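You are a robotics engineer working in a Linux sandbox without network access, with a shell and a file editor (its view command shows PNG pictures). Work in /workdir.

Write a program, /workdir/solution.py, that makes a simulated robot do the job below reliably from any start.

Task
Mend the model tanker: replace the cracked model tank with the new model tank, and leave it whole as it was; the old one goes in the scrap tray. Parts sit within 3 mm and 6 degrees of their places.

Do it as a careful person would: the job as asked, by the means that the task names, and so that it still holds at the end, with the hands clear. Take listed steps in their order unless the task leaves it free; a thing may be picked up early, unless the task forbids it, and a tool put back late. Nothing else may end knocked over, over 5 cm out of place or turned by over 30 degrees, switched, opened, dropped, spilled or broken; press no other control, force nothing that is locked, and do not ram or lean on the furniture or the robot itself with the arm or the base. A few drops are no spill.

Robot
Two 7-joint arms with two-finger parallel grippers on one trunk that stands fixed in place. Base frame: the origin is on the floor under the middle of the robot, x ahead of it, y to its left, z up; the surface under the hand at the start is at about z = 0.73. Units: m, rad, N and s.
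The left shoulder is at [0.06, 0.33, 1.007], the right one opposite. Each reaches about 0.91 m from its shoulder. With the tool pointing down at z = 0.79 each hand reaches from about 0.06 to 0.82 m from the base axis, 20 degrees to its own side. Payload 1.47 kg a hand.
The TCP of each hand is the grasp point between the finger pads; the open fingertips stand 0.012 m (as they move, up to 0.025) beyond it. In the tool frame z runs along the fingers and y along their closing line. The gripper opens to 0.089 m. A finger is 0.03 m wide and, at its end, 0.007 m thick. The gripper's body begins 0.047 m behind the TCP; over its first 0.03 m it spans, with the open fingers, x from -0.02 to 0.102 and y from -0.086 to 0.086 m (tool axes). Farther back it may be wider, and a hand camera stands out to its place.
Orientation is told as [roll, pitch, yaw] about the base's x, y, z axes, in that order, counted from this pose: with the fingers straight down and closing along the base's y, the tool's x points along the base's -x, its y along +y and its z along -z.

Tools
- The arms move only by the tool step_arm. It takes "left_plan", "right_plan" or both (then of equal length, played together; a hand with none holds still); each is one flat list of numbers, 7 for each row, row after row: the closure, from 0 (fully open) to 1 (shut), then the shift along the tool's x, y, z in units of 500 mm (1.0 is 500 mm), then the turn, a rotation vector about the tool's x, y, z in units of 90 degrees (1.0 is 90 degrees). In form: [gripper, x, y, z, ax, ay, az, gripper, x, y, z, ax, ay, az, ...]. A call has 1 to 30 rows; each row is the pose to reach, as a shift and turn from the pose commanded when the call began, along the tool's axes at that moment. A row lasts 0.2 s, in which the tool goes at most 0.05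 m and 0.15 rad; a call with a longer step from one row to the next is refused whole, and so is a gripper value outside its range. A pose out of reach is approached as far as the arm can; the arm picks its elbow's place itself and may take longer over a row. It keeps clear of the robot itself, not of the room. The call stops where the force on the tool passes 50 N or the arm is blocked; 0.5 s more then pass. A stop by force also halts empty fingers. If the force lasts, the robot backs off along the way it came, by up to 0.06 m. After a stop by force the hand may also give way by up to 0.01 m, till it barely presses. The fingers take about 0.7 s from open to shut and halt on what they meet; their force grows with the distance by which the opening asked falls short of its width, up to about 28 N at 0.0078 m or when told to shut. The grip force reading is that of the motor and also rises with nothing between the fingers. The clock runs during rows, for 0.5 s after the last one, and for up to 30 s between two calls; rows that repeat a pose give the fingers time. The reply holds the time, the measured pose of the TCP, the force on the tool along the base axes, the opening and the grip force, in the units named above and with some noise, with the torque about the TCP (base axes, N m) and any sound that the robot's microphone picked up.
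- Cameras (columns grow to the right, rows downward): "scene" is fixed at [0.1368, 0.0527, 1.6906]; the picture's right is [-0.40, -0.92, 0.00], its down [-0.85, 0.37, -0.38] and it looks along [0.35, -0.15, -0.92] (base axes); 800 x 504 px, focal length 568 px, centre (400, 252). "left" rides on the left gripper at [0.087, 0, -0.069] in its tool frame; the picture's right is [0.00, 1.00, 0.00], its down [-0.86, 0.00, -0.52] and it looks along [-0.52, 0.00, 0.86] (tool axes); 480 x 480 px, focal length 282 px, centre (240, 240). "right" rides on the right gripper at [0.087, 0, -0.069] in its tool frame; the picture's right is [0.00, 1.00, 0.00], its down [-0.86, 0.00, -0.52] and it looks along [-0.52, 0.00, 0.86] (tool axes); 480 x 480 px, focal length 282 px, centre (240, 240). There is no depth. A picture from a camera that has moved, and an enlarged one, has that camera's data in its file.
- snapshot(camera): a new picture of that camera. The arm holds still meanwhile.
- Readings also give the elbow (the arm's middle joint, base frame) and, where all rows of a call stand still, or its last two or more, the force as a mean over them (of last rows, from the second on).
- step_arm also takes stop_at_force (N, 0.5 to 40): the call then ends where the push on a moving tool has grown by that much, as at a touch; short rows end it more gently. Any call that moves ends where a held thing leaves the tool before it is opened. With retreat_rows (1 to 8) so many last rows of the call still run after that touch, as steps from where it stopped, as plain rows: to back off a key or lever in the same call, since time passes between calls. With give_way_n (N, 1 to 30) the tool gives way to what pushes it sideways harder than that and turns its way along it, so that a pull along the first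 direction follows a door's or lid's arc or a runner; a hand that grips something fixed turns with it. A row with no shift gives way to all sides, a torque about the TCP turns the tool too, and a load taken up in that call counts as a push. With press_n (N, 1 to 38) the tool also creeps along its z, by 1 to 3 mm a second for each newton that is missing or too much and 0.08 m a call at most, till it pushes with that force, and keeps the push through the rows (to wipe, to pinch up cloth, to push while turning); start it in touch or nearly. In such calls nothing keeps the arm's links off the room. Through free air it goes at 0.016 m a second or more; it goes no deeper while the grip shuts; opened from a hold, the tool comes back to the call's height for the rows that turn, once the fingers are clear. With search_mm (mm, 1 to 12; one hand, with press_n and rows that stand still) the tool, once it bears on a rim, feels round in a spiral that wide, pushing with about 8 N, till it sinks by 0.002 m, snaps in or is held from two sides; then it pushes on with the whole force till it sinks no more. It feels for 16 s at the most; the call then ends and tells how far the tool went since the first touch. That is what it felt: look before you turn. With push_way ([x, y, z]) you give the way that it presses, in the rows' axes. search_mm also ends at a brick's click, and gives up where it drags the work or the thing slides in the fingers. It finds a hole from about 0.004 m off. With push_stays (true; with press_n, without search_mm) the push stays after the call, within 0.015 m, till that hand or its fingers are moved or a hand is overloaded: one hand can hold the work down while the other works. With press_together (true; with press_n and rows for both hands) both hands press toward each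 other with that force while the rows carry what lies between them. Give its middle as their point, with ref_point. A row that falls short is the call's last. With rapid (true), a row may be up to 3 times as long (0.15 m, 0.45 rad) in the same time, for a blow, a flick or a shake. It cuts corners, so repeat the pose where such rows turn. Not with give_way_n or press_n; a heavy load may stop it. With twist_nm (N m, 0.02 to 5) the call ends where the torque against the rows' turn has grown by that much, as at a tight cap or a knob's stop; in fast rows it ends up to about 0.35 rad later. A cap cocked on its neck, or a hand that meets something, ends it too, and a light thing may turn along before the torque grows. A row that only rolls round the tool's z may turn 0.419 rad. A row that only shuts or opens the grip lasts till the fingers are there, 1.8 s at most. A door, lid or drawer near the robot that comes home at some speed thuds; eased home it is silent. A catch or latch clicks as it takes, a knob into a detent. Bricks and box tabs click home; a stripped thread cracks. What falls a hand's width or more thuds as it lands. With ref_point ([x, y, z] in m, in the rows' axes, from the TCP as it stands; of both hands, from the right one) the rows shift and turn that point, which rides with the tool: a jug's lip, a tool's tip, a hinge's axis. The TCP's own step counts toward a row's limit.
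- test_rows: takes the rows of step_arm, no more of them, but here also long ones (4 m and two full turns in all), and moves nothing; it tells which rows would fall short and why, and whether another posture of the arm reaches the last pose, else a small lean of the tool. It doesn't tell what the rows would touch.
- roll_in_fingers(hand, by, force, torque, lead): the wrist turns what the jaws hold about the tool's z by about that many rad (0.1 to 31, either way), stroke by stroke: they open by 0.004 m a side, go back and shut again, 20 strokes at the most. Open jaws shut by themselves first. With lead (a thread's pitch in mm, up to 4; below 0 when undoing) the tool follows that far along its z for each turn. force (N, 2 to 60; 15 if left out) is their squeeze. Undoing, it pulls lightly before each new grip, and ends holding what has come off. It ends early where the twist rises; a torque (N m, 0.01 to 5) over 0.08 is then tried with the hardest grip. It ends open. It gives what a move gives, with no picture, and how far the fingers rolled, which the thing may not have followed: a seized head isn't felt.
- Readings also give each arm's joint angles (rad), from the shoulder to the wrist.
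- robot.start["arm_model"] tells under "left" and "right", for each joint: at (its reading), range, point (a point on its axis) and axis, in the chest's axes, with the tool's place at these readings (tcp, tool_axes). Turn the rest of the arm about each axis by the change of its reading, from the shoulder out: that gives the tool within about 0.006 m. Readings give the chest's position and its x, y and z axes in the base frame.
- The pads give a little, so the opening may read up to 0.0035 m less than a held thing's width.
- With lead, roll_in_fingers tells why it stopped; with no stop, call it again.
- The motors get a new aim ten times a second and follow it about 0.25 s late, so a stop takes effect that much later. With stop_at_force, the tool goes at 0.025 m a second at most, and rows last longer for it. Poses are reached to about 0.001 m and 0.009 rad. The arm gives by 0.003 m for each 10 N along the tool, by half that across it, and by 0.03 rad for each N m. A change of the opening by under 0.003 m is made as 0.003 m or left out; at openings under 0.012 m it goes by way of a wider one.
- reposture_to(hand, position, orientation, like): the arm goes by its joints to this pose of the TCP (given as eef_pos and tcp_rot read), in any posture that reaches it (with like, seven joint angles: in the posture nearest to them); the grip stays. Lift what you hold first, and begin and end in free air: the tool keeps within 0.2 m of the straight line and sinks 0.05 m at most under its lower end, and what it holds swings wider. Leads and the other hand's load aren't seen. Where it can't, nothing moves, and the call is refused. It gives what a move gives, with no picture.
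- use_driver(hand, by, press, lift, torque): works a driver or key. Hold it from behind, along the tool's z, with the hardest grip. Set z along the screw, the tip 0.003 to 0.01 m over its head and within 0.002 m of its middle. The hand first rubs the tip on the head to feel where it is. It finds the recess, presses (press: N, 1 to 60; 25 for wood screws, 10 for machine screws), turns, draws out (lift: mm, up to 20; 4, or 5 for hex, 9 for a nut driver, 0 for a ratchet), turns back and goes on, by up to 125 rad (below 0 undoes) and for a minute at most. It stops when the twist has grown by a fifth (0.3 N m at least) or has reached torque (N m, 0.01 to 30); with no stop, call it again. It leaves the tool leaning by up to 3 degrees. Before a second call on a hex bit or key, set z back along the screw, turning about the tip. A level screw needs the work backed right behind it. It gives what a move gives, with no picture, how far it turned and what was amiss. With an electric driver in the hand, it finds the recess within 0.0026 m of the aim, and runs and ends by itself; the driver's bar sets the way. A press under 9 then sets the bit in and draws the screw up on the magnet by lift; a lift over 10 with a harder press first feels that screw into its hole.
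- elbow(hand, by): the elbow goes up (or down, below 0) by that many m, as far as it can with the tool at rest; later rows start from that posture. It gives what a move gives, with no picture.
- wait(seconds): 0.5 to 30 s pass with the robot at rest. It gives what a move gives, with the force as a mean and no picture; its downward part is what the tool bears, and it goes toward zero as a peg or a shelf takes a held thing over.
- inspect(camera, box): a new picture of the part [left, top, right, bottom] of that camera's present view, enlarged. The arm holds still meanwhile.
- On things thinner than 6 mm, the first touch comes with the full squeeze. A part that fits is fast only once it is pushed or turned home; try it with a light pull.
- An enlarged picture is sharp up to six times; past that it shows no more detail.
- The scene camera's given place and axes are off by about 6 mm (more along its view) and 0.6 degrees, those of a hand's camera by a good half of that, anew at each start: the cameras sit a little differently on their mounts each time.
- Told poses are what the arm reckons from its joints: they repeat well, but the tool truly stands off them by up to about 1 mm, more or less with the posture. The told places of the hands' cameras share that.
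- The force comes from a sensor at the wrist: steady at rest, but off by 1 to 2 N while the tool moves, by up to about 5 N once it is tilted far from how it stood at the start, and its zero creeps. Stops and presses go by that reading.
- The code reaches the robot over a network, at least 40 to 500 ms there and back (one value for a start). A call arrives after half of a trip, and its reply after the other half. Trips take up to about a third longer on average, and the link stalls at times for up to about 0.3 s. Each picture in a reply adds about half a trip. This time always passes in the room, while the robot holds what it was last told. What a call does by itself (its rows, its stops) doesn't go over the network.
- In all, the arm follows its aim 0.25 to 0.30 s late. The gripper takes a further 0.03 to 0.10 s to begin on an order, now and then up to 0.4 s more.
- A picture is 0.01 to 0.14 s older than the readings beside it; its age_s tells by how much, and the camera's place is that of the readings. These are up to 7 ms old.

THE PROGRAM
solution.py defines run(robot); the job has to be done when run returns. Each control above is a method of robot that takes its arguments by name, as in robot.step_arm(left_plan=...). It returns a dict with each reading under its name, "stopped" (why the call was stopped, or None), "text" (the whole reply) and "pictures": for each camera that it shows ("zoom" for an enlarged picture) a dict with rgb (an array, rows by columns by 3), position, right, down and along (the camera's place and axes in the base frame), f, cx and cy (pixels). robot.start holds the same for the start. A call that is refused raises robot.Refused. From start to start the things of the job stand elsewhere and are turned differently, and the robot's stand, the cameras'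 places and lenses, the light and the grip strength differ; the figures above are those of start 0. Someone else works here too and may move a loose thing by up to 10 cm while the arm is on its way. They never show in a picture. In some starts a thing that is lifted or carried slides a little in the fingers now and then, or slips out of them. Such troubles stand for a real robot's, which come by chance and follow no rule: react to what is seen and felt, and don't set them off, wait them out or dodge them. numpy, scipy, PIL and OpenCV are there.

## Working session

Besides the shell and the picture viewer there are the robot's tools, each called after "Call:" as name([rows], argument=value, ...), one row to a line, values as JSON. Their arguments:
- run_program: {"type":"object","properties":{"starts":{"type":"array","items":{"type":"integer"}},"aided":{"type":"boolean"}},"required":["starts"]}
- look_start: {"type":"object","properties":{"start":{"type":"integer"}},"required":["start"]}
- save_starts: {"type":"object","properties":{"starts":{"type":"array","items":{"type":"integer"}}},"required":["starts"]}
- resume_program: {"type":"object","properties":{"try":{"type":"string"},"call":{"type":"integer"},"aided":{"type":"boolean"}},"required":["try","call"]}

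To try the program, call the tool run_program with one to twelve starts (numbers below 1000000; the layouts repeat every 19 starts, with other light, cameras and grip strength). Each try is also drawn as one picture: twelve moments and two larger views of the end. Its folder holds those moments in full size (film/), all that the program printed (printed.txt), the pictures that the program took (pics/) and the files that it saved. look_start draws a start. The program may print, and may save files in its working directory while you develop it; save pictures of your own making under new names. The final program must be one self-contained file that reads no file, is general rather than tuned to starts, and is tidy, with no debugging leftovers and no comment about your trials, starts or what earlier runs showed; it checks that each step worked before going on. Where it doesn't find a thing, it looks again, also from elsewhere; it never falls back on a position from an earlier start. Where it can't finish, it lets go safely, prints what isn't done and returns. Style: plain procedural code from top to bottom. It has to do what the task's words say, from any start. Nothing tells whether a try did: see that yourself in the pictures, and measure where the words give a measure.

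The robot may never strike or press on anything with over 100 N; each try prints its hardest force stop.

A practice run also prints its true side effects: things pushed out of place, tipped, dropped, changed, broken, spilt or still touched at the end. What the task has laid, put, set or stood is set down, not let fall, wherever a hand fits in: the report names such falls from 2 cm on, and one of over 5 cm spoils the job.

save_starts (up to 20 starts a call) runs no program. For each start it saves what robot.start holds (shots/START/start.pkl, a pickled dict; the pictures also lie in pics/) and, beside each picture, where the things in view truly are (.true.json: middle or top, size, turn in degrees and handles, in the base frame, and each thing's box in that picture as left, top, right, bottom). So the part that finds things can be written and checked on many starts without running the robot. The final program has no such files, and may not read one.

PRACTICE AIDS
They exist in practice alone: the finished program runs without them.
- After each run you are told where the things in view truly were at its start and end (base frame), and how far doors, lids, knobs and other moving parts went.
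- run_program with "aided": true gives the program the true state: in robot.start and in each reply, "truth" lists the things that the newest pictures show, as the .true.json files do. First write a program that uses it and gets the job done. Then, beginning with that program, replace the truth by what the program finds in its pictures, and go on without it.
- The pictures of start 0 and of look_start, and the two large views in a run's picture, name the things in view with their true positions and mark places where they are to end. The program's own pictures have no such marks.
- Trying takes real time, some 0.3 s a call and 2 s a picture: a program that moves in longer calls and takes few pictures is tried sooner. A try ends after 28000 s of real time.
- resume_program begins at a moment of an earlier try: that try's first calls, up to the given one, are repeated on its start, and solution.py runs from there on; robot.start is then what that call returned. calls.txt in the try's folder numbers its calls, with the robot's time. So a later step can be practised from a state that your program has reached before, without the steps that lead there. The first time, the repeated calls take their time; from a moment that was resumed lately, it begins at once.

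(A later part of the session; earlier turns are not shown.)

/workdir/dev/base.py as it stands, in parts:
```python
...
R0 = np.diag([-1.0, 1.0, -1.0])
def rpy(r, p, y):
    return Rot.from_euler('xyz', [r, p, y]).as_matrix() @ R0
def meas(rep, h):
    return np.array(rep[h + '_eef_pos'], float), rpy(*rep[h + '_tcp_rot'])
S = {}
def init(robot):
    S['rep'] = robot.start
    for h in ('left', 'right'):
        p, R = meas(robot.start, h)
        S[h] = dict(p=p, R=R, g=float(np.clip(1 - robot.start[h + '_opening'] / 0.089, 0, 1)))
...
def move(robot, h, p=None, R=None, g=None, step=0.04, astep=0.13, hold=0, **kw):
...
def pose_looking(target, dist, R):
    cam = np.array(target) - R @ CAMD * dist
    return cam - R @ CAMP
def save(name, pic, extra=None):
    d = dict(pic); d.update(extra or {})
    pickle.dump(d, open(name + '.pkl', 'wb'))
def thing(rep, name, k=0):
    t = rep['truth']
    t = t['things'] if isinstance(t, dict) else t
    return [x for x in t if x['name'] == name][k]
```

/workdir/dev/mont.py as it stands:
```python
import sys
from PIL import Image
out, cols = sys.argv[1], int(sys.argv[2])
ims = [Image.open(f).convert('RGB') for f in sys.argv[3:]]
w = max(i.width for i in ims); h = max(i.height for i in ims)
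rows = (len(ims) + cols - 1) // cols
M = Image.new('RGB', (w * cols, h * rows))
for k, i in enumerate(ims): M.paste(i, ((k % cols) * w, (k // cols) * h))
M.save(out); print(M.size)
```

View /workdir/v/a.png

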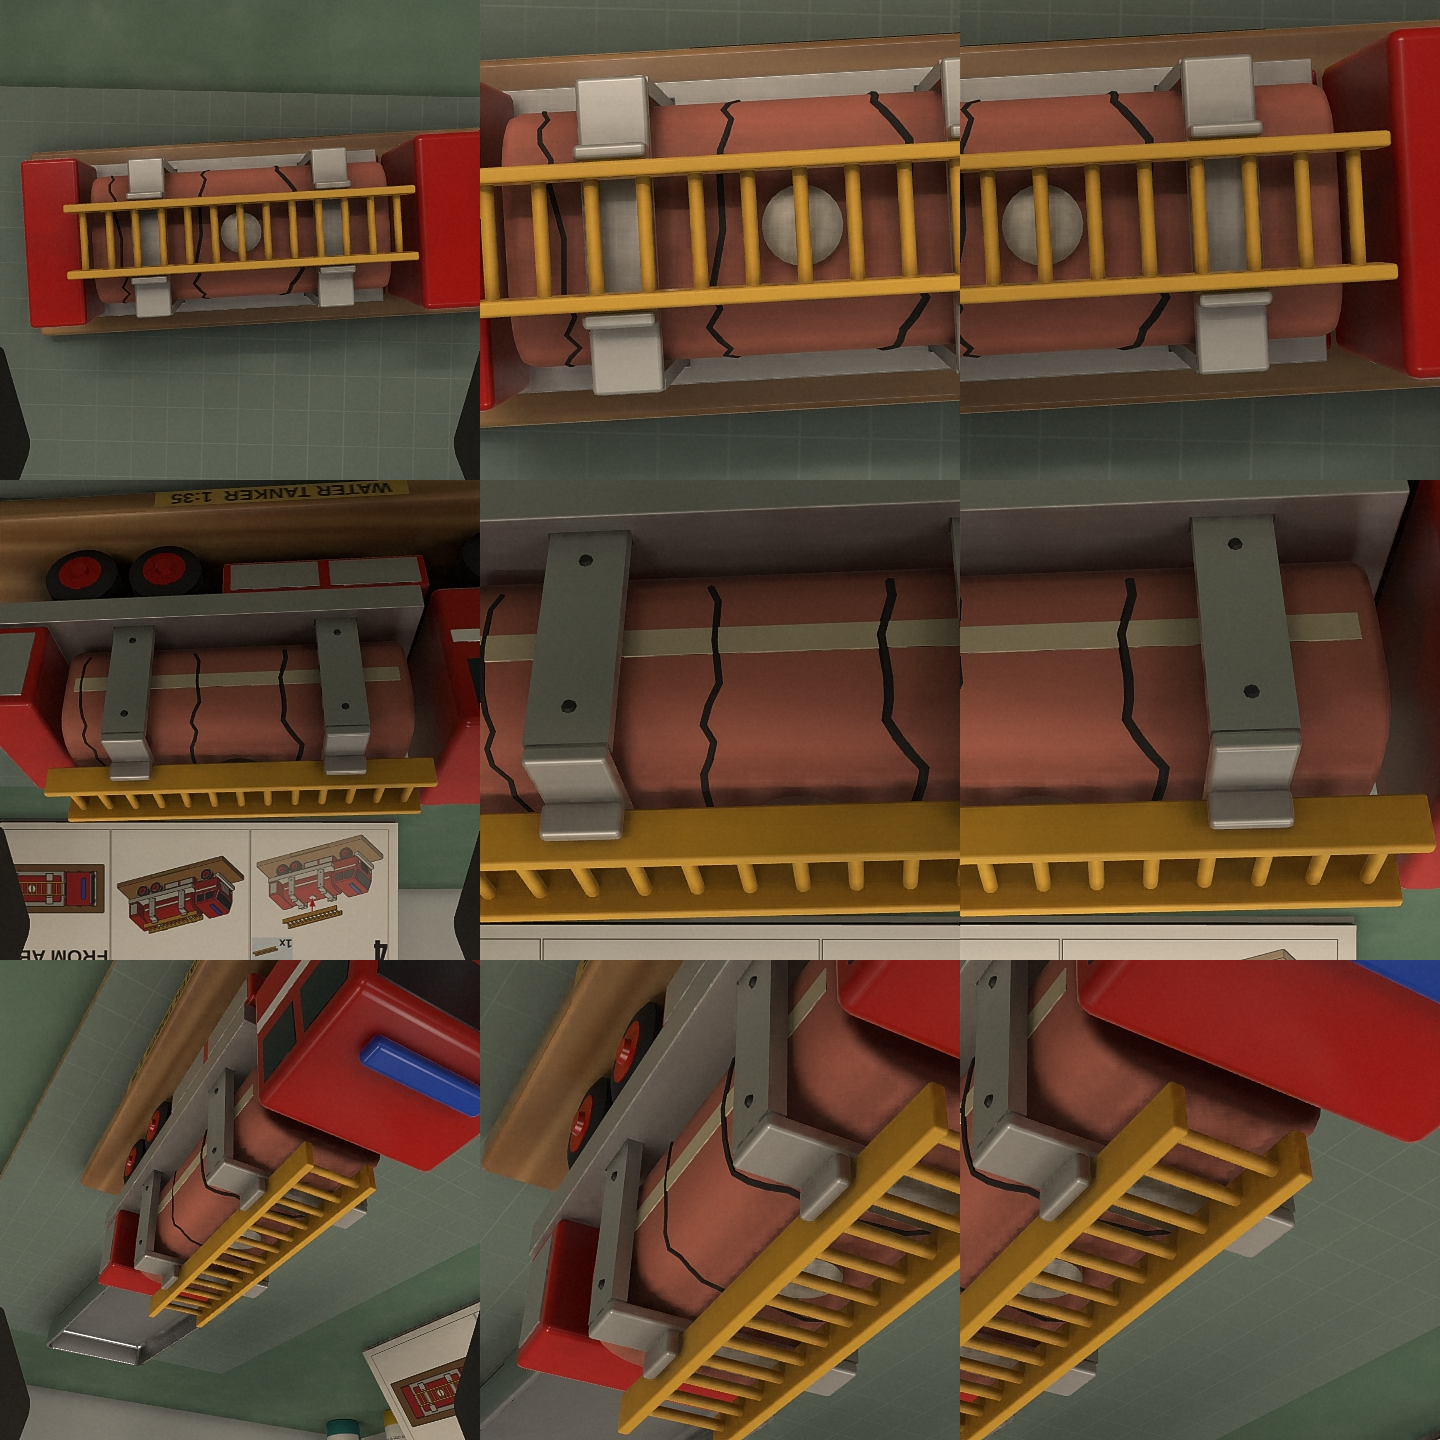

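```bash
cd /workdir/runs/002_start0/pics; python3 ../../../dev/mont.py /workdir/v/a.png 2 002_zoom.png 003_zoom.png 017_zoom.png 033_zoom.png 034_zoom.png 035_zoom.png
```

```text
(1600, 1512)
```

View /workdir/v/a.png

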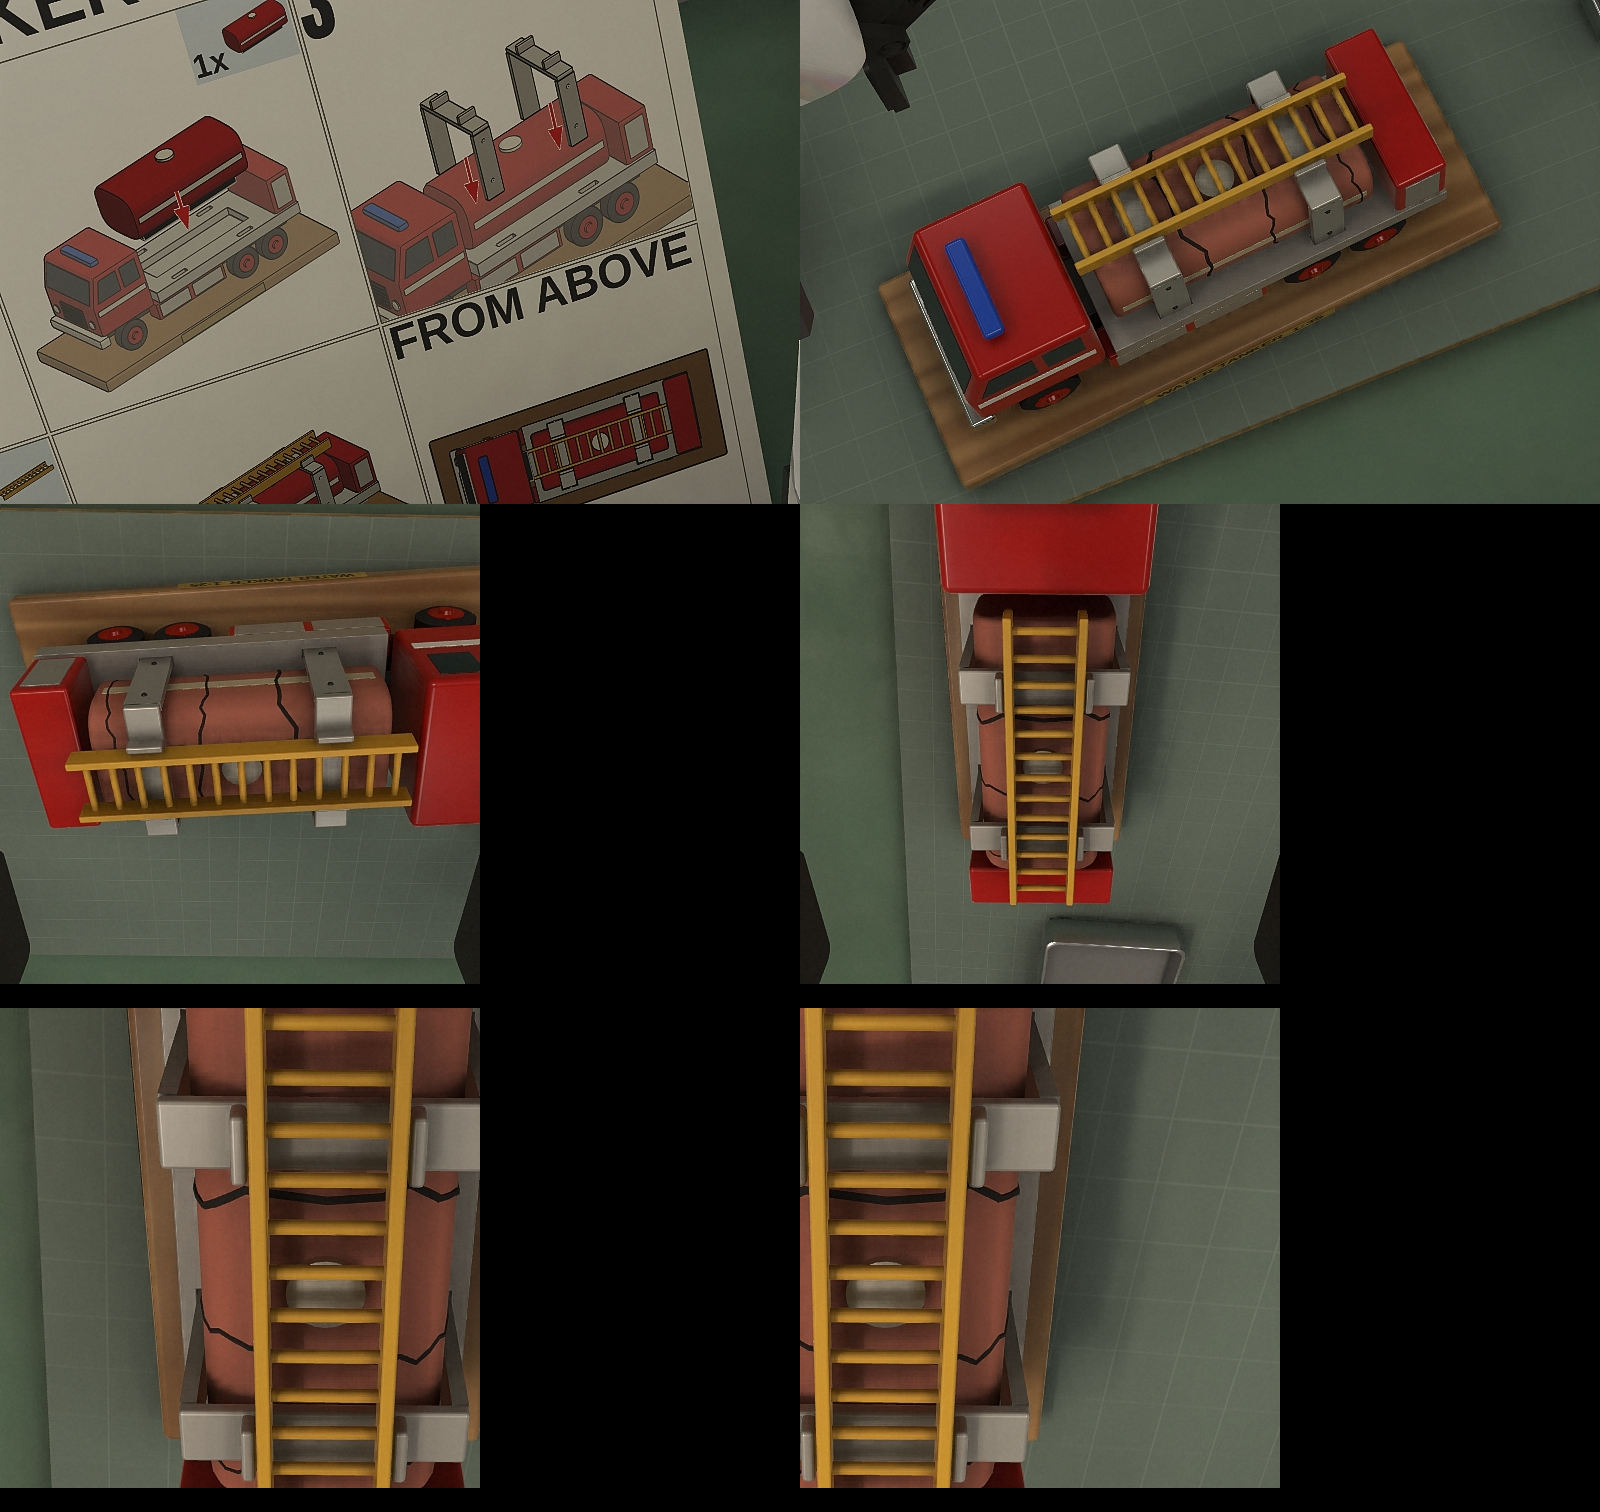

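```bash
cd /workdir; cat > dev/geo.py <<'EOF'
import numpy as np, pickle, json
def load(i): return pickle.load(open(f'/workdir/shots/{i}/start.pkl','rb'))
def back(p,u,v,z):
    d=np.array(p['along'])+np.array(p['right'])*(u-p['cx'])/p['f']+np.array(p['down'])*(v-p['cy'])/p['f']
    o=np.array(p['position']); return o+d*(z-o[2])/d[2]
def ortho(p,z,x0=0.1,x1=1.2,y0=-0.9,y1=0.7,res=0.004):
    import cv2
    xs=np.arange(x1,x0,-res); ys=np.arange(y1,y0,-res)
    X,Y=np.meshgrid(xs,ys,indexing='ij')
    P=np.stack([X,Y,np.full_like(X,z)],-1)-np.array(p['position'])
    w=P@np.array(p['along']); u=P@np.array(p['right'])/w*p['f']+p['cx']; v=P@np.array(p['down'])/w*p['f']+p['cy']
    return cv2.remap(p['rgb'],(u-.5).astype('f4'),(v-.5).astype('f4'),cv2.INTER_LINEAR)
EOF
python3 -c "
import sys; sys.path.insert(0,'dev')
from geo import *
import cv2
from PIL import Image
ims=[]
for i in range(19):
    o=ortho(load(i)['pictures']['scene'],0.73).copy()
    for y in (-0.5,-0.6,-0.7,0): 
        c=int((0.7-y)/0.004); o[::4,c]=(255,255,0)
    for x in (0.4,0.8):
        r=int((1.2-x)/0.004); o[r,::4]=(255,255,0)
    cv2.putText(o,str(i),(5,20),0,0.7,(0,255,255),2)
    ims.append(o)
ims.append(ims[0]*0)
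Image.fromarray(np.vstack([np.hstack(ims[j:j+4]) for j in range(0,20,4)])).save('v/a.png')
"
```

```text
(no output)
```

View /workdir/v/a.png

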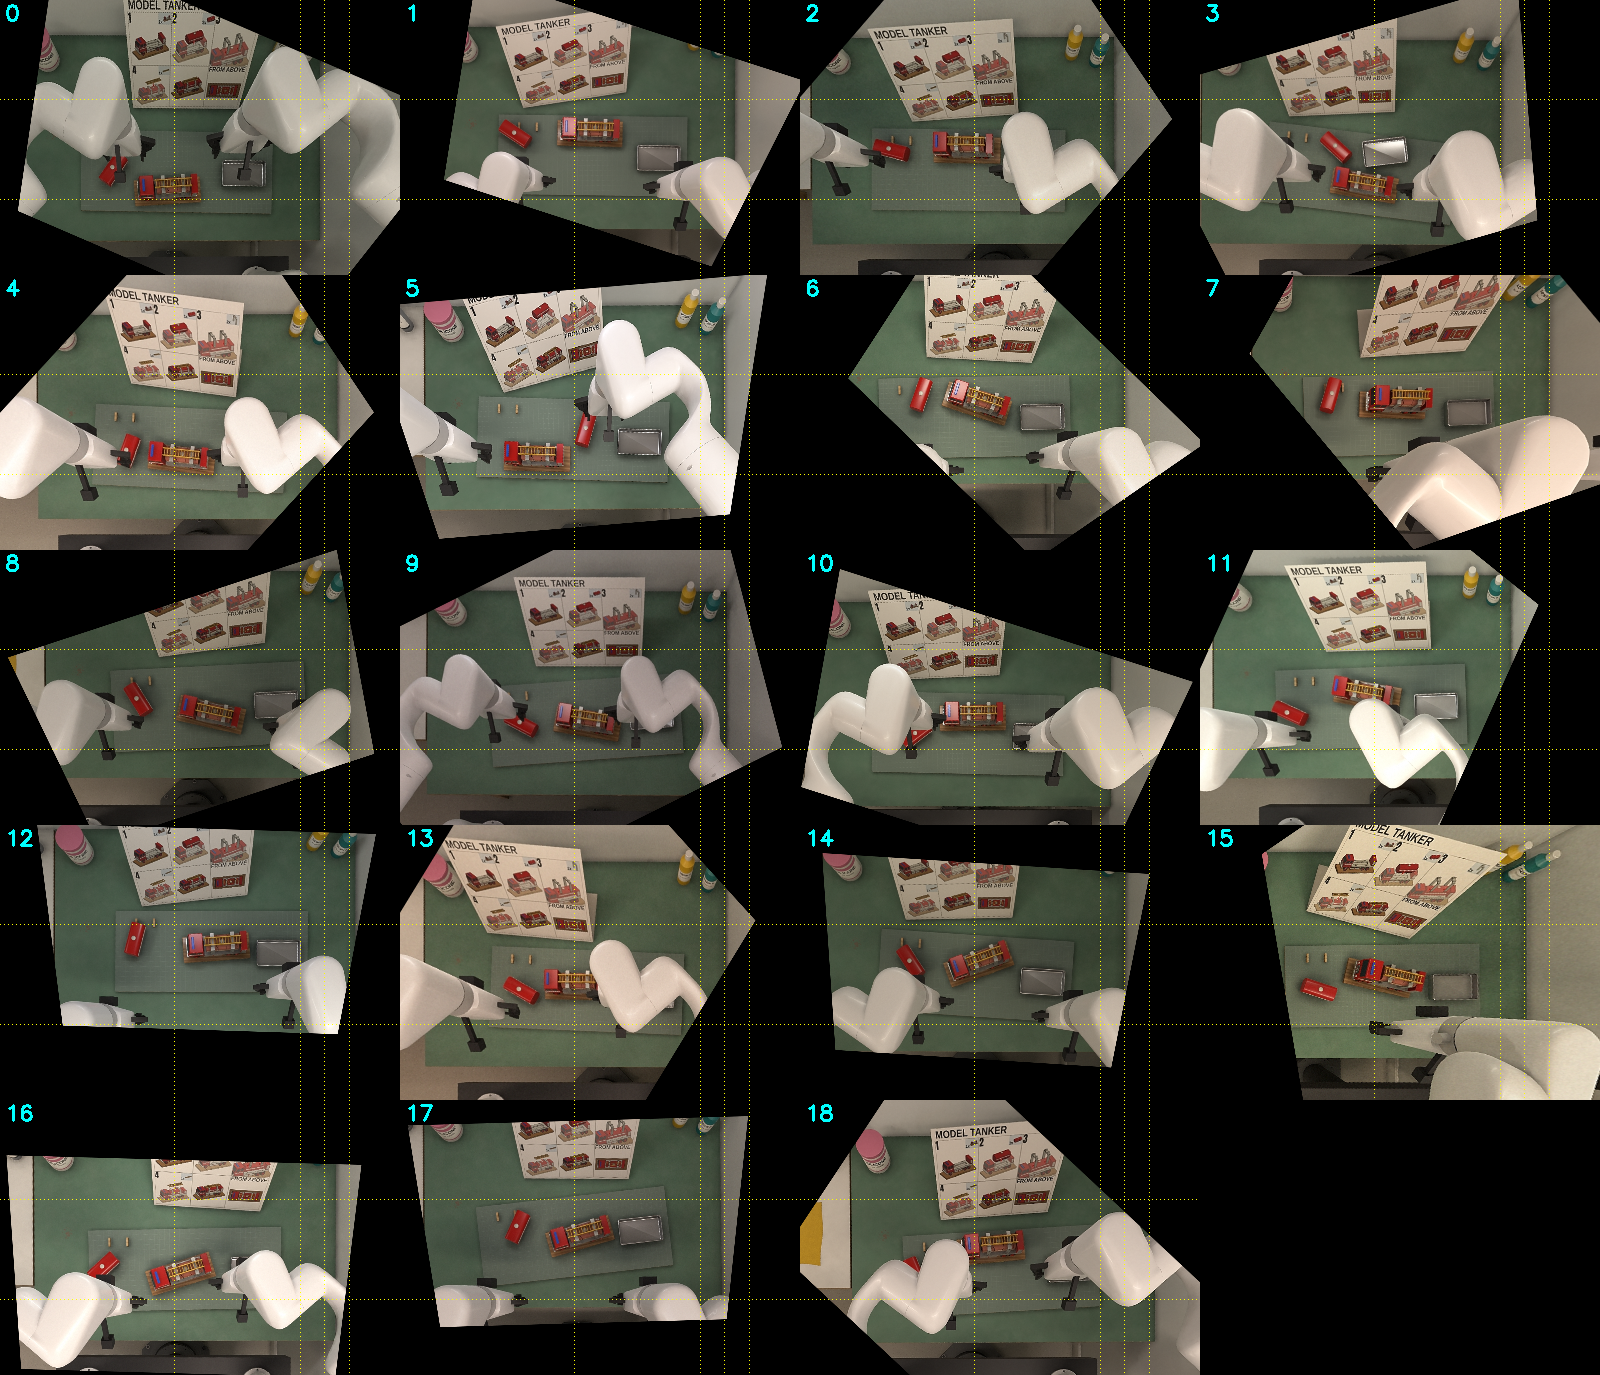

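Call:
save_starts(starts=[19,20,21,22,23,24,25,26,27,28,29,30,31,32,33,34,35,36,37])

```text
shots/19: start.pkl, pics/000_scene.true.json, pics/000_right.true.json, pics/000_left.true.json
shots/20: start.pkl, pics/000_scene.true.json, pics/000_right.true.json, pics/000_left.true.json
shots/21: start.pkl, pics/000_scene.true.json, pics/000_right.true.json, pics/000_left.true.json
shots/22: start.pkl, pics/000_scene.true.json, pics/000_right.true.json, pics/000_left.true.json
shots/23: start.pkl, pics/000_scene.true.json, pics/000_right.true.json, pics/000_left.true.json
shots/24: start.pkl, pics/000_scene.true.json, pics/000_right.true.json, pics/000_left.true.json
shots/25: start.pkl, pics/000_scene.true.json, pics/000_right.true.json, pics/000_left.true.json
shots/26: start.pkl, pics/000_scene.true.json, pics/000_right.true.json, pics/000_left.true.json
shots/27: start.pkl, pics/000_scene.true.json, pics/000_right.true.json, pics/000_left.true.json
shots/28: start.pkl, pics/000_scene.true.json, pics/000_right.true.json, pics/000_left.true.json
shots/29: start.pkl, pics/000_scene.true.json, pics/000_right.true.json, pics/000_left.true.json
shots/30: start.pkl, pics/000_scene.true.json, pics/000_right.true.json, pics/000_left.true.json
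shots/31: start.pkl, pics/000_scene.true.json, pics/000_right.true.json, pics/000_left.true.json
shots/32: start.pkl, pics/000_scene.true.json, pics/000_right.true.json, pics/000_left.true.json
shots/33: start.pkl, pics/000_scene.true.json, pics/000_right.true.json, pics/000_left.true.json
shots/34: start.pkl, pics/000_scene.true.json, pics/000_right.true.json, pics/000_left.true.json
shots/35: start.pkl, pics/000_scene.true.json, pics/000_right.true.json, pics/000_left.true.json
shots/36: start.pkl, pics/000_scene.true.json, pics/000_right.true.json, pics/000_left.true.json
shots/37: start.pkl, pics/000_scene.true.json, pics/000_right.true.json, pics/000_left.true.json
```

```bash
cd /workdir; python3 -c "
import json,pickle
for i in (0,19,1,20,3,22,12,31):
    t=json.load(open(f'shots/{i}/pics/000_scene.true.json'))
    s=pickle.load(open(f'shots/{i}/start.pkl','rb'))
    print('---',i,s['left_eef_pos'],s['right_eef_pos'],s['right_joint angles'], s['pictures']['scene']['position'], s['pictures']['scene']['f'],s['pictures']['left']['f'])
    print('   ',[(x['name'][-7:],x.get('centre',x.get('top')),x['yaw']) for x in t['things'] if x['name'] in ('model tanker chassis','new model tank','scrap tray')])
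import numpy as np
for i in range(38):
    s=pickle.load(open(f'shots/{i}/start.pkl','rb'))
    print(i, s['left_tcp_rot'], s['right_tcp_rot'], s['right_elbow'], s['left_joint angles'], s['right_joint angles']) if i<19 else None
"
```

```text
--- 0 [0.4394, 0.1454, 1.024] [0.4376, -0.1512, 1.0452] [1.47, -0.354, -0.88, 2.028, -0.278, 1.353, -2.459] [0.1368 0.0527 1.6906] 568.1 282.1
    [('chassis', [0.42, 0.02, 0.79], -87.0), ('el tank', [0.499, 0.227, 0.765], -35.0), ('ap tray', [0.486, -0.278, 0.751], -91.0)]
--- 19 [0.3608, 0.1518, 1.1151] [0.4274, -0.1771, 1.0689] [1.456, -0.464, -0.846, 2.019, -0.346, 1.449, -2.433] [ 0.1944 -0.2067  1.6999] 535.8 282.1
    [('chassis', [0.42, 0.02, 0.79], -87.0), ('el tank', [0.499, 0.227, 0.765], -35.0), ('ap tray', [0.486, -0.278, 0.751], -91.0)]
--- 1 [0.444, 0.1297, 1.0101] [0.4238, -0.2644, 1.0721] [1.525, -0.789, -0.909, 2.059, -0.59, 1.627, -2.386] [ 0.3839 -0.0328  1.7635] 692.4 282.1
    [('chassis', [0.66, -0.056, 0.79], -91.0), ('el tank', [0.652, 0.235, 0.765], -124.0), ('ap tray', [0.562, -0.328, 0.751], -91.0)]
--- 20 [0.4455, 0.1246, 1.0524] [0.4301, -0.2448, 1.0833] [1.602, -0.754, -0.929, 2.0, -0.583, 1.642, -2.36] [ 0.4071 -0.3553  1.7149] 457.5 282.1
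    [('chassis', [0.66, -0.056, 0.79], -91.0), ('el tank', [0.652, 0.235, 0.765], -124.0), ('ap tray', [0.562, -0.328, 0.751], -91.0)]
--- 3 [0.418, 0.1987, 1.0619] [0.3658, -0.1397, 1.1064] [0.621, -0.389, -0.049, 2.025, -0.019, 1.508, -2.566] [ 0.2554 -0.0247  1.713 ] 589.6 282.1
    [('chassis', [0.458, 0.048, 0.79], -100.0), ('el tank', [0.6, 0.156, 0.765], 47.0), ('ap tray', [0.588, -0.032, 0.751], 97.0)]
--- 22 [0.3609, 0.1518, 1.1129] [0.4311, -0.1684, 1.064] [0.801, -0.269, -0.339, 2.025, -0.091, 1.374, -2.649] [ 0.3387 -0.0342  1.7415] 573.6 282.1
    [('chassis', [0.458, 0.048, 0.79], -100.0), ('el tank', [0.6, 0.156, 0.765], 47.0), ('ap tray', [0.588, -0.032, 0.751], 97.0)]
--- 12 [0.4437, 0.1324, 1.0339] [0.5272, -0.3099, 1.0128] [-1.442, 0.543, 1.756, 1.915, -0.543, 1.37, -2.676] [ 0.4531 -0.101   1.7409] 692.4 282.1
    [('chassis', [0.715, -0.144, 0.79], -86.0), ('el tank', [0.741, 0.169, 0.766], -15.0), ('ap tray', [0.692, -0.384, 0.751], -90.0)]
--- 31 [0.376, 0.1084, 1.095] [0.428, -0.3196, 1.0247] [-1.138, -0.689, 0.892, 2.215, 0.524, 1.426, 2.684] [ 0.4134 -0.0593  1.7434] 692.4 282.1
    [('chassis', [0.715, -0.144, 0.79], -86.0), ('el tank', [0.741, 0.169, 0.766], -15.0), ('ap tray', [0.692, -0.384, 0.751], -90.0)]
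0 [0.002, 0.0, -0.002] [0.0, 0.0, 0.0] [0.0929, -0.404, 1.2931] [1.22, -0.251, -0.691, 2.075, -0.169, 1.265, -2.546] [1.47, -0.354, -0.88, 2.028, -0.278, 1.353, -2.459]
1 [0.0, 0.0, 0.0] [0.003, 0.005, -0.002] [0.0929, -0.517, 1.2361] [0.833, -0.154, -0.33, 2.075, -0.052, 1.213, -2.616] [1.525, -0.789, -0.909, 2.059, -0.59, 1.627, -2.386]
2 [-0.003, -0.002, 0.003] [0.0, 0.0, 0.002] [0.0479, -0.4019, 1.2962] [1.503, -0.546, -1.077, 2.07, -0.483, 1.374, -2.541] [1.025, -0.382, -0.548, 2.1, -0.199, 1.377, -2.595]
3 [0.0, 0.0, 0.002] [0.0, 0.0, 0.002] [0.0111, -0.3691, 1.298] [0.668, -0.346, -0.265, 2.101, -0.091, 1.374, -2.705] [0.621, -0.389, -0.049, 2.025, -0.019, 1.508, -2.566]
4 [0.0, 0.0, 0.002] [-0.004, -0.001, 0.0] [0.0488, -0.5009, 1.2511] [0.878, -0.286, -0.208, 2.004, -0.059, 1.417, -2.454] [1.293, -0.733, -0.745, 2.211, -0.475, 1.522, -2.423]
5 [0.0, -0.002, 0.002] [0.0, 0.0, 0.002] [0.1559, -0.302, 1.287] [1.452, -0.824, -0.757, 2.084, -0.534, 1.7, -2.337] [0.056, 0.176, 0.452, 1.719, -0.08, 1.265, -2.616]
6 [0.0, 0.0, 0.0] [0.0, -0.002, 0.0] [0.123, -0.419, 1.284] [1.019, -0.309, -0.522, 1.997, -0.154, 1.415, -2.599] [1.731, -0.412, -1.155, 2.026, -0.387, 1.307, -2.428]
7 [0.0, 0.002, 0.002] [0.0, 0.0, 0.002] [0.053, -0.4973, 1.2539] [1.052, -0.382, -0.368, 1.96, -0.134, 1.541, -2.429] [1.319, -0.717, -0.724, 2.112, -0.452, 1.606, -2.428]
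8 [0.0, 0.0, 0.0] [0.0, 0.0, 0.0] [0.053, -0.19, 1.269] [0.496, -0.061, 0.045, 1.993, 0.002, 1.21, -2.602] [-1.234, -0.59, 0.86, 2.192, 0.445, 1.381, 2.587]
9 [0.0, 0.0, 0.002] [0.004, -0.002, -0.002] [0.069, -0.471, 1.2691] [0.691, -0.265, -0.25, 2.082, -0.068, 1.318, -2.674] [1.37, -0.609, -0.768, 2.058, -0.407, 1.546, -2.429]
10 [0.0, 0.002, 0.002] [0.0, 0.0, 0.002] [0.028, -0.414, 1.2908] [0.686, -0.276, -0.255, 2.133, -0.072, 1.279, -2.679] [1.0, -0.468, -0.353, 2.079, -0.157, 1.506, -2.449]
11 [0.0, 0.0, 0.002] [0.0, -0.002, 0.0] [0.0961, -0.409, 1.2921] [0.67, -0.257, -0.237, 2.168, -0.063, 1.225, -2.679] [1.508, -0.375, -0.899, 2.007, -0.297, 1.382, -2.442]
12 [0.003, 0.0, 0.0] [0.002, 0.002, 0.0] [0.1301, -0.4649, 1.2632] [0.915, -0.173, -0.405, 2.019, -0.073, 1.285, -2.606] [-1.442, 0.543, 1.756, 1.915, -0.543, 1.37, -2.676]
13 [0.0, 0.0, 0.0] [0.0, 0.0, 0.0] [0.0709, -0.471, 1.269] [1.059, -0.36, -0.375, 2.044, -0.131, 1.435, -2.417] [1.375, -0.602, -0.799, 2.136, -0.421, 1.463, -2.421]
14 [0.0, 0.0, 0.0] [-0.002, 0.0, 0.004] [0.0649, -0.478, 1.2649] [1.304, -0.244, -0.752, 2.028, -0.171, 1.297, -2.527] [1.354, -0.632, -0.78, 2.143, -0.433, 1.489, -2.426]
15 [0.0, 0.0, 0.0] [0.0, 0.0, 0.002] [0.0199, -0.458, 1.273] [0.691, -0.244, -0.243, 2.114, -0.061, 1.264, -2.669] [1.101, -0.621, -0.429, 2.11, -0.246, 1.607, -2.407]
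16 [0.0, 0.0, 0.0] [0.002, 0.0, 0.002] [0.0829, -0.445, 1.2808] [1.065, -0.424, -0.387, 2.037, -0.157, 1.501, -2.423] [1.419, -0.497, -0.878, 2.208, -0.391, 1.288, -2.426]
17 [0.0, 0.0, 0.002] [0.0, -0.002, 0.0] [0.0859, -0.44, 1.282] [0.675, -0.307, -0.253, 2.053, -0.077, 1.388, -2.693] [1.447, -0.487, -0.846, 2.054, -0.363, 1.433, -2.428]
18 [0.0, 0.0, 0.0] [-0.001, 0.0, 0.0] [0.0851, -0.4429, 1.2811] [0.668, -0.276, -0.028, 2.053, -0.009, 1.363, -2.498] [1.442, -0.497, -0.846, 2.073, -0.372, 1.424, -2.424]
```

```bash
cd /workdir; cat >> dev/base.py <<'EOF'
def fk(model, q):
    T = np.eye(4); pts = []; axes = []
    for a, p, q0, qi in zip(model['axis'], model['point'], model['at'], q):
        a = np.array(a) / np.linalg.norm(a); p = np.array(p)
        pts.append(T[:3, :3] @ p + T[:3, 3]); axes.append(T[:3, :3] @ a)
        E = np.eye(4); E[:3, :3] = Rot.from_rotvec(a * (qi - q0)).as_matrix(); E[:3, 3] = p - E[:3, :3] @ p
        T = T @ E
    off = np.array([0, 0, 1.007])
    return T[:3, :3] @ model['tcp'] + T[:3, 3] + off, T[:3, :3] @ np.array(model['tool_axes']).T, np.array(pts) + off, np.array(axes)
def ik(model, h, p, R):
    from scipy.optimize import least_squares
    s = 1 if h == 'right' else -1
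    phi = np.arctan2(p[1] + s * 0.33, p[0] - 0.06)
    x = -R[:, 0]; psi = np.arctan2(x[1], x[0])
    q7 = (s * (phi - psi)) % (2 * np.pi) - np.pi
    q0 = np.array([s * phi, 0.2, 0, 1.6, 0, 1.3, q7])
    def res(q):
        pp, RR, _, _ = fk(model, q)
        return np.r_[(pp - p) * 10, Rot.from_matrix(RR @ R.T).as_rotvec() * 3, 0.02 * q[2]]
    rg = np.array(model['range'])
    r = least_squares(res, np.clip(q0, rg[:, 0] + .01, rg[:, 1] - .01), bounds=(rg[:, 0], rg[:, 1]))
    return r.x, np.linalg.norm(r.fun[:6])
def torpy(R):
    return Rot.from_matrix(R @ R0).as_euler('xyz')
def repost(robot, h, p, R):
    q, e = ik(robot.start['arm_model'][h], h, np.array(p), R)
    rep = robot.reposture_to(hand=h, position=[float(x) for x in p], orientation=[float(x) for x in torpy(R)], like=[float(x) for x in q])
    S[h]['p'], S[h]['R'] = np.array(p, float), R
    S['rep'] = rep
    print('reposture', h, np.round(q, 2), e, rep[h + '_joint angles'], rep[h + '_eef_pos'], rep[h + '_tcp_rot'], rep['stopped'], rep['clock'])
    return rep
EOF
python3 -c "
import sys; sys.path.insert(0,'dev')
from base import *; from geo import *
s=load(0); s2=load(8)
np.set_printoptions(precision=3,suppress=True,linewidth=200)
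for h in ('left','right'):
    p,R,pts,ax=fk(s['arm_model'][h], s2[h+'_joint angles']); print(p, s2[h+'_eef_pos'], torpy(R), pts[3], s2[h+'_elbow'])
    for p in ([0.42,0,0.82],[0.42,0,0.95],[0.6,0,0.82],[0.716,-0.16,0.82],[0.716,-0.16,0.92],[0.70,0.02,0.82],[0.70,0.02,0.9],[0.476,0.17,0.9],[0.35,-0.35,1.0],[0.741,0.169,0.77],[0.741,0.169,0.88]):
        for yaw in (-1.57,):
            yy=yaw if h=='right' else -yaw
            q,e=ik(s['arm_model'][h],h,np.array(p),rpy(0,0,yy)); print(h,p,yy,q,round(e,4),fk(s['arm_model'][h],q)[2][3])
"
```

```text
[0.453 0.094 1.007] [0.4528, 0.094, 1.0075] [ 0.001  0.    -0.001] [0.089 0.312 1.303] [0.089, 0.312, 1.3031]
left [0.42, 0, 0.82] 1.57 [ 0.742  0.273 -0.     2.155  0.     0.714 -0.83 ] 0.0 [0.155 0.242 1.275]
left [0.42, 0, 0.95] 1.57 [ 0.742  0.078 -0.     1.999  0.     1.065 -0.83 ] 0.0 [0.115 0.279 1.295]
left [0.6, 0, 0.82] 1.57 [ 0.548  0.707  0.     1.462 -0.     0.972 -1.023] 0.0 [0.256 0.21  1.196]
left [0.716, -0.16, 0.82] 1.57 [ 0.642  1.33  -0.001  0.4    0.001  1.257 -0.93 ] 0.7455 [0.298 0.152 1.026]
left [0.716, -0.16, 0.92] 1.57 [ 0.642  1.193 -0.001  0.4    0.001  1.368 -0.93 ] 0.8478 [0.294 0.155 1.066]
left [0.7, 0.02, 0.82] 1.57 [ 0.451  1.1    0.     0.768 -0.     1.273 -1.121] 0.0 [0.316 0.206 1.093]
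left [0.7, 0.02, 0.9] 1.57 [ 0.451  1.177  0.     0.4   -0.     1.562 -1.12 ] 0.0116 [0.322 0.203 1.071]
left [0.476, 0.17, 0.9] 1.57 [ 0.367  0.004 -0.     2.24   0.     0.897 -1.204] 0.0 [0.11  0.311 1.3  ]
left [0.35, -0.35, 1.0] 1.57 [ 1.168  1.046 -0.     0.4    0.     1.602 -0.404] 0.4282 [0.17  0.073 1.108]
left [0.741, 0.169, 0.77] 1.57 [ 0.232  1.075 -0.     0.958 -0.     1.108 -1.339] 0.0 [0.335 0.265 1.1  ]
left [0.741, 0.169, 0.88] 1.57 [ 0.232  0.98   0.     0.812 -0.     1.349 -1.339] 0.0 [0.325 0.267 1.126]
[ 0.432 -0.386  1.027] [0.4324, -0.3854, 1.0267] [ 0.001 -0.001 -0.001] [ 0.053 -0.19   1.27 ] [0.053, -0.19, 1.269]
right [0.42, 0, 0.82] -1.57 [ 0.742  0.273  0.     2.155  0.     0.714 -0.83 ] 0.0 [ 0.155 -0.242  1.275]
right [0.42, 0, 0.95] -1.57 [ 0.742  0.078 -0.     1.999  0.     1.065 -0.83 ] 0.0 [ 0.115 -0.279  1.295]
right [0.6, 0, 0.82] -1.57 [ 0.548  0.707  0.     1.463  0.     0.972 -1.023] 0.0 [ 0.256 -0.21   1.196]
right [0.716, -0.16, 0.82] -1.57 [ 0.253  0.889  0.     1.146  0.     1.107 -1.318] 0.0 [ 0.312 -0.265  1.151]
right [0.716, -0.16, 0.92] -1.57 [ 0.253  0.822  0.     0.974  0.     1.345 -1.318] 0.0 [ 0.302 -0.267  1.168]
right [0.7, 0.02, 0.82] -1.57 [ 0.501  1.303 -0.001  0.4    0.001  1.427 -1.071] 0.0556 [ 0.32  -0.188  1.034]
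right [0.7, 0.02, 0.9] -1.57 [ 0.501  1.184 -0.002  0.4    0.002  1.526 -1.071] 0.1467 [ 0.315 -0.19   1.069]
right [0.476, 0.17, 0.9] -1.57 [ 0.877  0.691  0.     1.253  0.     1.198 -0.695] 0.0 [ 0.205 -0.155  1.199]
right [0.35, -0.35, 1.0] -1.57 [-0.069 -0.65   0.     2.515  0.     1.277 -1.64 ] 0.0 [-0.075 -0.321  1.272]
right [0.741, 0.169, 0.77] -1.57 [ 0.633  1.406 -0.003  0.4    0.003  1.148 -0.94 ] 0.9352 [ 0.3   -0.154  1.003]
right [0.741, 0.169, 0.88] -1.57 [ 0.632  1.257 -0.001  0.4    0.001  1.279 -0.939] 0.9892 [ 0.298 -0.156  1.048]
```

```bash
cd /workdir; cat dev/base.py > solution.py; cat >> solution.py <<'EOF'
def pics(robot, h, tag, boxes=([120, 120, 360, 360],)):
    rep = S['rep']
    ex = dict(tcp=meas(rep, h), opening=rep[h + '_opening'])
    save(tag + '_0', robot.snapshot(camera=h)['pictures'][h], ex)
    for k, b in enumerate(boxes):
        save(tag + f'_{k+1}', robot.inspect(camera=h, box=b)['pictures']['zoom'], ex)
def run(robot):
    init(robot)
    tk = thing(robot.start, 'cracked model tank')
    c = np.array(tk['centre']); yaw = np.radians(tk['yaw'])
    ax = np.array([np.cos(yaw), np.sin(yaw), 0])
    repost(robot, 'left', [0.33, 0.38, 1.05], rpy(0, 0, 1.0))
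    h = 'right'
    R = rpy(0, 0, yaw)
    repost(robot, h, [0.42, -0.1, 1.0], R)
    for g in (0, 0.3, 0.68, 1.0):
        move(robot, h, [0.42, -0.1, 0.78], R, g=g, hold=3)
        pics(robot, h, f'fing{int(g*100)}', ([0, 240, 240, 480], [240, 240, 480, 480], [120, 240, 360, 480]))
        rep = move(robot, h, [0.42, -0.1, 0.745], R, step=0.004, stop_at_force=3)
        print(rep['text'].split('\n')[0], rep[h + '_eef_pos'])
        move(robot, h, [0.42, -0.1, 0.78], R)
    move(robot, h, [0.42, -0.1, 0.92], R, g=0.45)
    # ladder
    move(robot, h, [c[0], c[1], 0.92], R)
    pics(robot, h, 'above')
    move(robot, h, [c[0], c[1], 0.862], R, step=0.01, stop_at_force=4)
    pics(robot, h, 'ladopen')
    rep = move(robot, h, g=1.0); print(rep['text'])
    pics(robot, h, 'ladshut')
    move(robot, h, [c[0], c[1], 0.875], R, step=0.002, hold=2)
    move(robot, h, [c[0], c[1], 0.92], R)
    pics(robot, h, 'ladup')
    move(robot, h, [0.41, -0.18, 0.92], R)
    move(robot, h, [0.41, -0.18, 0.78], R)
    move(robot, h, [0.41, -0.18, 0.755], R, step=0.003, stop_at_force=3)
    move(robot, h, g=0.45)
    move(robot, h, [0.41, -0.18, 0.92], R, g=0)
    for k, s in enumerate((-0.036, 0.036)):
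        p = c + ax * s
        move(robot, h, [p[0], p[1], 0.92], R)
        pics(robot, h, f's{k}above')
        move(robot, h, [p[0], p[1], 0.832], R, step=0.01, stop_at_force=4)
        rep = move(robot, h, g=1.0)
        pics(robot, h, f's{k}shut')
        for dz in (0.002, 0.004, 0.008):
            move(robot, h, [p[0], p[1], 0.832 + dz], R, step=0.002, hold=2)
        move(robot, h, [p[0], p[1], 0.92], R, step=0.02)
        pics(robot, h, f's{k}up', ([120, 160, 360, 400],))
        y = -0.03 + 0.12 * k
        move(robot, h, [0.42, y, 0.92], R)
        move(robot, h, [0.42, y, 0.80], R)
        move(robot, h, [0.42, y, 0.775], R, step=0.003, stop_at_force=3)
        move(robot, h, g=0)
        move(robot, h, [0.42, y, 0.92], R, g=0)
    p = c
    move(robot, h, [p[0], p[1], 0.92], R)
    pics(robot, h, f'tabove')
    move(robot, h, [p[0], p[1], 0.822], R, step=0.01, stop_at_force=4)
    rep = move(robot, h, g=1.0)
    pics(robot, h, f'tshut')
    for dz in (0.002, 0.004, 0.008):
        move(robot, h, [p[0], p[1], 0.822 + dz], R, step=0.002, hold=2)
    move(robot, h, [p[0], p[1], 0.92], R, step=0.02)
    pics(robot, h, f'tup', ([120, 160, 360, 400],))
    t = thing(robot.start, 'scrap tray')['centre']
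    move(robot, h, [t[0], t[1], 0.92], R)
    pics(robot, h, f'tray')
    move(robot, h, [t[0], t[1], 0.80], R)
    move(robot, h, [t[0], t[1], 0.77], R, step=0.003, stop_at_force=3)
    move(robot, h, g=0.15)
    move(robot, h, [t[0], t[1], 0.95], R)
    move(robot, h, [c[0], c[1], 0.92], R, g=0)
    pics(robot, h, f'empty')
    R2 = rpy(0, 0.54, yaw)
    move(robot, h, pose_looking(c - [0, 0, 0.02], 0.22, R2), R2)
    pics(robot, h, f'emptytop', ([120, 120, 360, 360], [180, 150, 300, 270], [180, 210, 300, 330]))
EOF
```

```text
(no output)
```

Call:
run_program(starts=[13], aided=true)

```text
start 13: the program ran to its end; ended at 135 s after 113 calls; force stops 0; side effects: none; picture: runs/004_start13/film.png
truly, at the start (base frame, m): model tanker chassis middle [0.542, -0.014, 0.79], turned -91.0 degrees; new model tank middle [0.52, 0.2, 0.765], turned 61.0 degrees; tanker ladder middle [0.542, -0.032, 0.842], turned -91.0 degrees; model tank strap middle [0.542, 0.004, 0.814], turned -91.0 degrees; model tank strap middle [0.542, -0.068, 0.814], turned -91.0 degrees; cracked model tank middle [0.542, -0.032, 0.81], turned -91.0 degrees; scrap tin top [0.51, -0.303, 0.743], turned -92.0 degrees; scrap tray middle [0.51, -0.303, 0.751], turned -92.0 degrees; tanker project board middle [0.53, -0.044, 0.739], turned -92.0 degrees
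truly, at the end (base frame, m): model tanker chassis middle [0.542, -0.015, 0.79], turned -90.0 degrees; new model tank middle [0.52, 0.2, 0.765], turned 61.0 degrees; tanker ladder middle [0.41, -0.179, 0.744], turned -91.0 degrees; model tank strap middle [0.419, -0.03, 0.769], turned -91.0 degrees; model tank strap middle [0.42, 0.089, 0.769], turned -91.0 degrees; cracked model tank middle [0.51, -0.303, 0.769], turned -91.0 degrees; scrap tin top [0.51, -0.303, 0.743], turned -92.0 degrees; tanker project board middle [0.53, -0.044, 0.739], turned -92.0 degrees; scrap tray middle [0.51, -0.303, 0.751], turned -92.0 degrees; tanker leaflet middle [0.836, 0.134, 0.863], turned -95.0 degrees
(right hand): the force on the tool changed by as much as was asked; the commanded pose now lies on the row's line, as far along as the tool got t 100.3
right to [0.4198 0.0899 0.7861] err mm [0. 0. 0.] rot [0. 0. 0.] F [-0.2, -0.4, 0.0] open 0.0889 gf 0.0 stopped None t 101.7
right to [0.42 0.09 0.92] err mm [-0.4 -0.4 -0.7] rot [0.    0.002 0.   ] F [0.0, -0.5, -0.3] open 0.0889 gf 0.1 stopped None t 103.2
right to [ 0.542 -0.032  0.92 ] err mm [ 0.3 -0.2 -0.1] rot [ 0.002 -0.     0.   ] F [0.0, -0.5, 0.0] open 0.0889 gf 0.0 stopped None t 105.1
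right to [ 0.542 -0.032  0.822] err mm [-0.2 -0.3 -0.2] rot [0. 0. 0.] F [0.2, -0.3, 0.3] open 0.0889 gf 0.1 stopped None t 110.2
right to [ 0.542 -0.032  0.822] err mm [-0.2 -0.1  0.2] rot [0. 0. 0.] F [0.1, -0.5, 0.8] open 0.0541 gf 27.6 stopped None t 112.1
right to [ 0.542 -0.032  0.824] err mm [-0.4 -0.1 -0.4] rot [0. 0. 0.] F [-0.1, -0.3, 0.3] open 0.0541 gf 27.6 stopped None t 114.1
right to [ 0.542 -0.032  0.826] err mm [-0.5 -0.4 -0.7] rot [0. 0. 0.] F [0.1, -0.3, -0.2] open 0.0541 gf 27.0 stopped None t 115.7
right to [ 0.542 -0.032  0.83 ] err mm [-0.5 -0.1 -0.5] rot [0. 0. 0.] F [0.0, -0.6, -0.4] open 0.0541 gf 27.9 stopped None t 117.4
right to [ 0.542 -0.032  0.92 ] err mm [-0.1 -0.5  0.1] rot [0.002 0.002 0.   ] F [-0.2, -0.9, -0.5] open 0.0541 gf 27.5 stopped None t 119.1
right to [ 0.51  -0.303  0.92 ] err mm [-0.6 -0.7 -0.5] rot [ 0.002 -0.     0.   ] F [0.0, 0.0, -0.6] open 0.0541 gf 28.3 stopped None t 121.8
right to [ 0.51  -0.303  0.8  ] err mm [-0.9  0.1 -0.6] rot [0.002 0.002 0.   ] F [-0.1, -0.5, -0.4] open 0.0541 gf 27.5 stopped None t 123.7
right to [ 0.51  -0.303  0.77 ] err mm [-0.4  0.  11.1] rot [ 0.002 -0.     0.   ] F [-0.1, -0.5, -0.2] open 0.0541 gf 27.5 stopped stopped in row 9 (right hand): the force on the tool changed by as much as was asked; the commanded pose now lies on the row's line, as far along as the tool got t 126.1
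right to [ 0.5096 -0.303   0.7811] err mm [0. 0. 0.] rot [0. 0. 0.] F [0.0, -0.3, 0.1] open 0.0757 gf 0.0 stopped None t 127.3
right to [ 0.51  -0.303  0.95 ] err mm [-0.7  0.2  0.7] rot [ 0.002 -0.     0.   ] F [-0.5, -0.5, -0.1] open 0.0757 gf 0.3 stopped None t 129.2
right to [ 0.542 -0.032  0.92 ] err mm [ 0.3  0.8 -0.6] rot [-0.002  0.     0.   ] F [-0.2, -0.3, -0.4] open 0.0884 gf 0.2 stopped None t 131.3
right to [ 0.5413 -0.0708  0.9061] err mm [ 1.2 -0.5  0. ] rot [-0.    -0.003 -0.003] F [0.1, -0.4, 0.0] open 0.0884 gf 0.1 stopped None t 133.8
```

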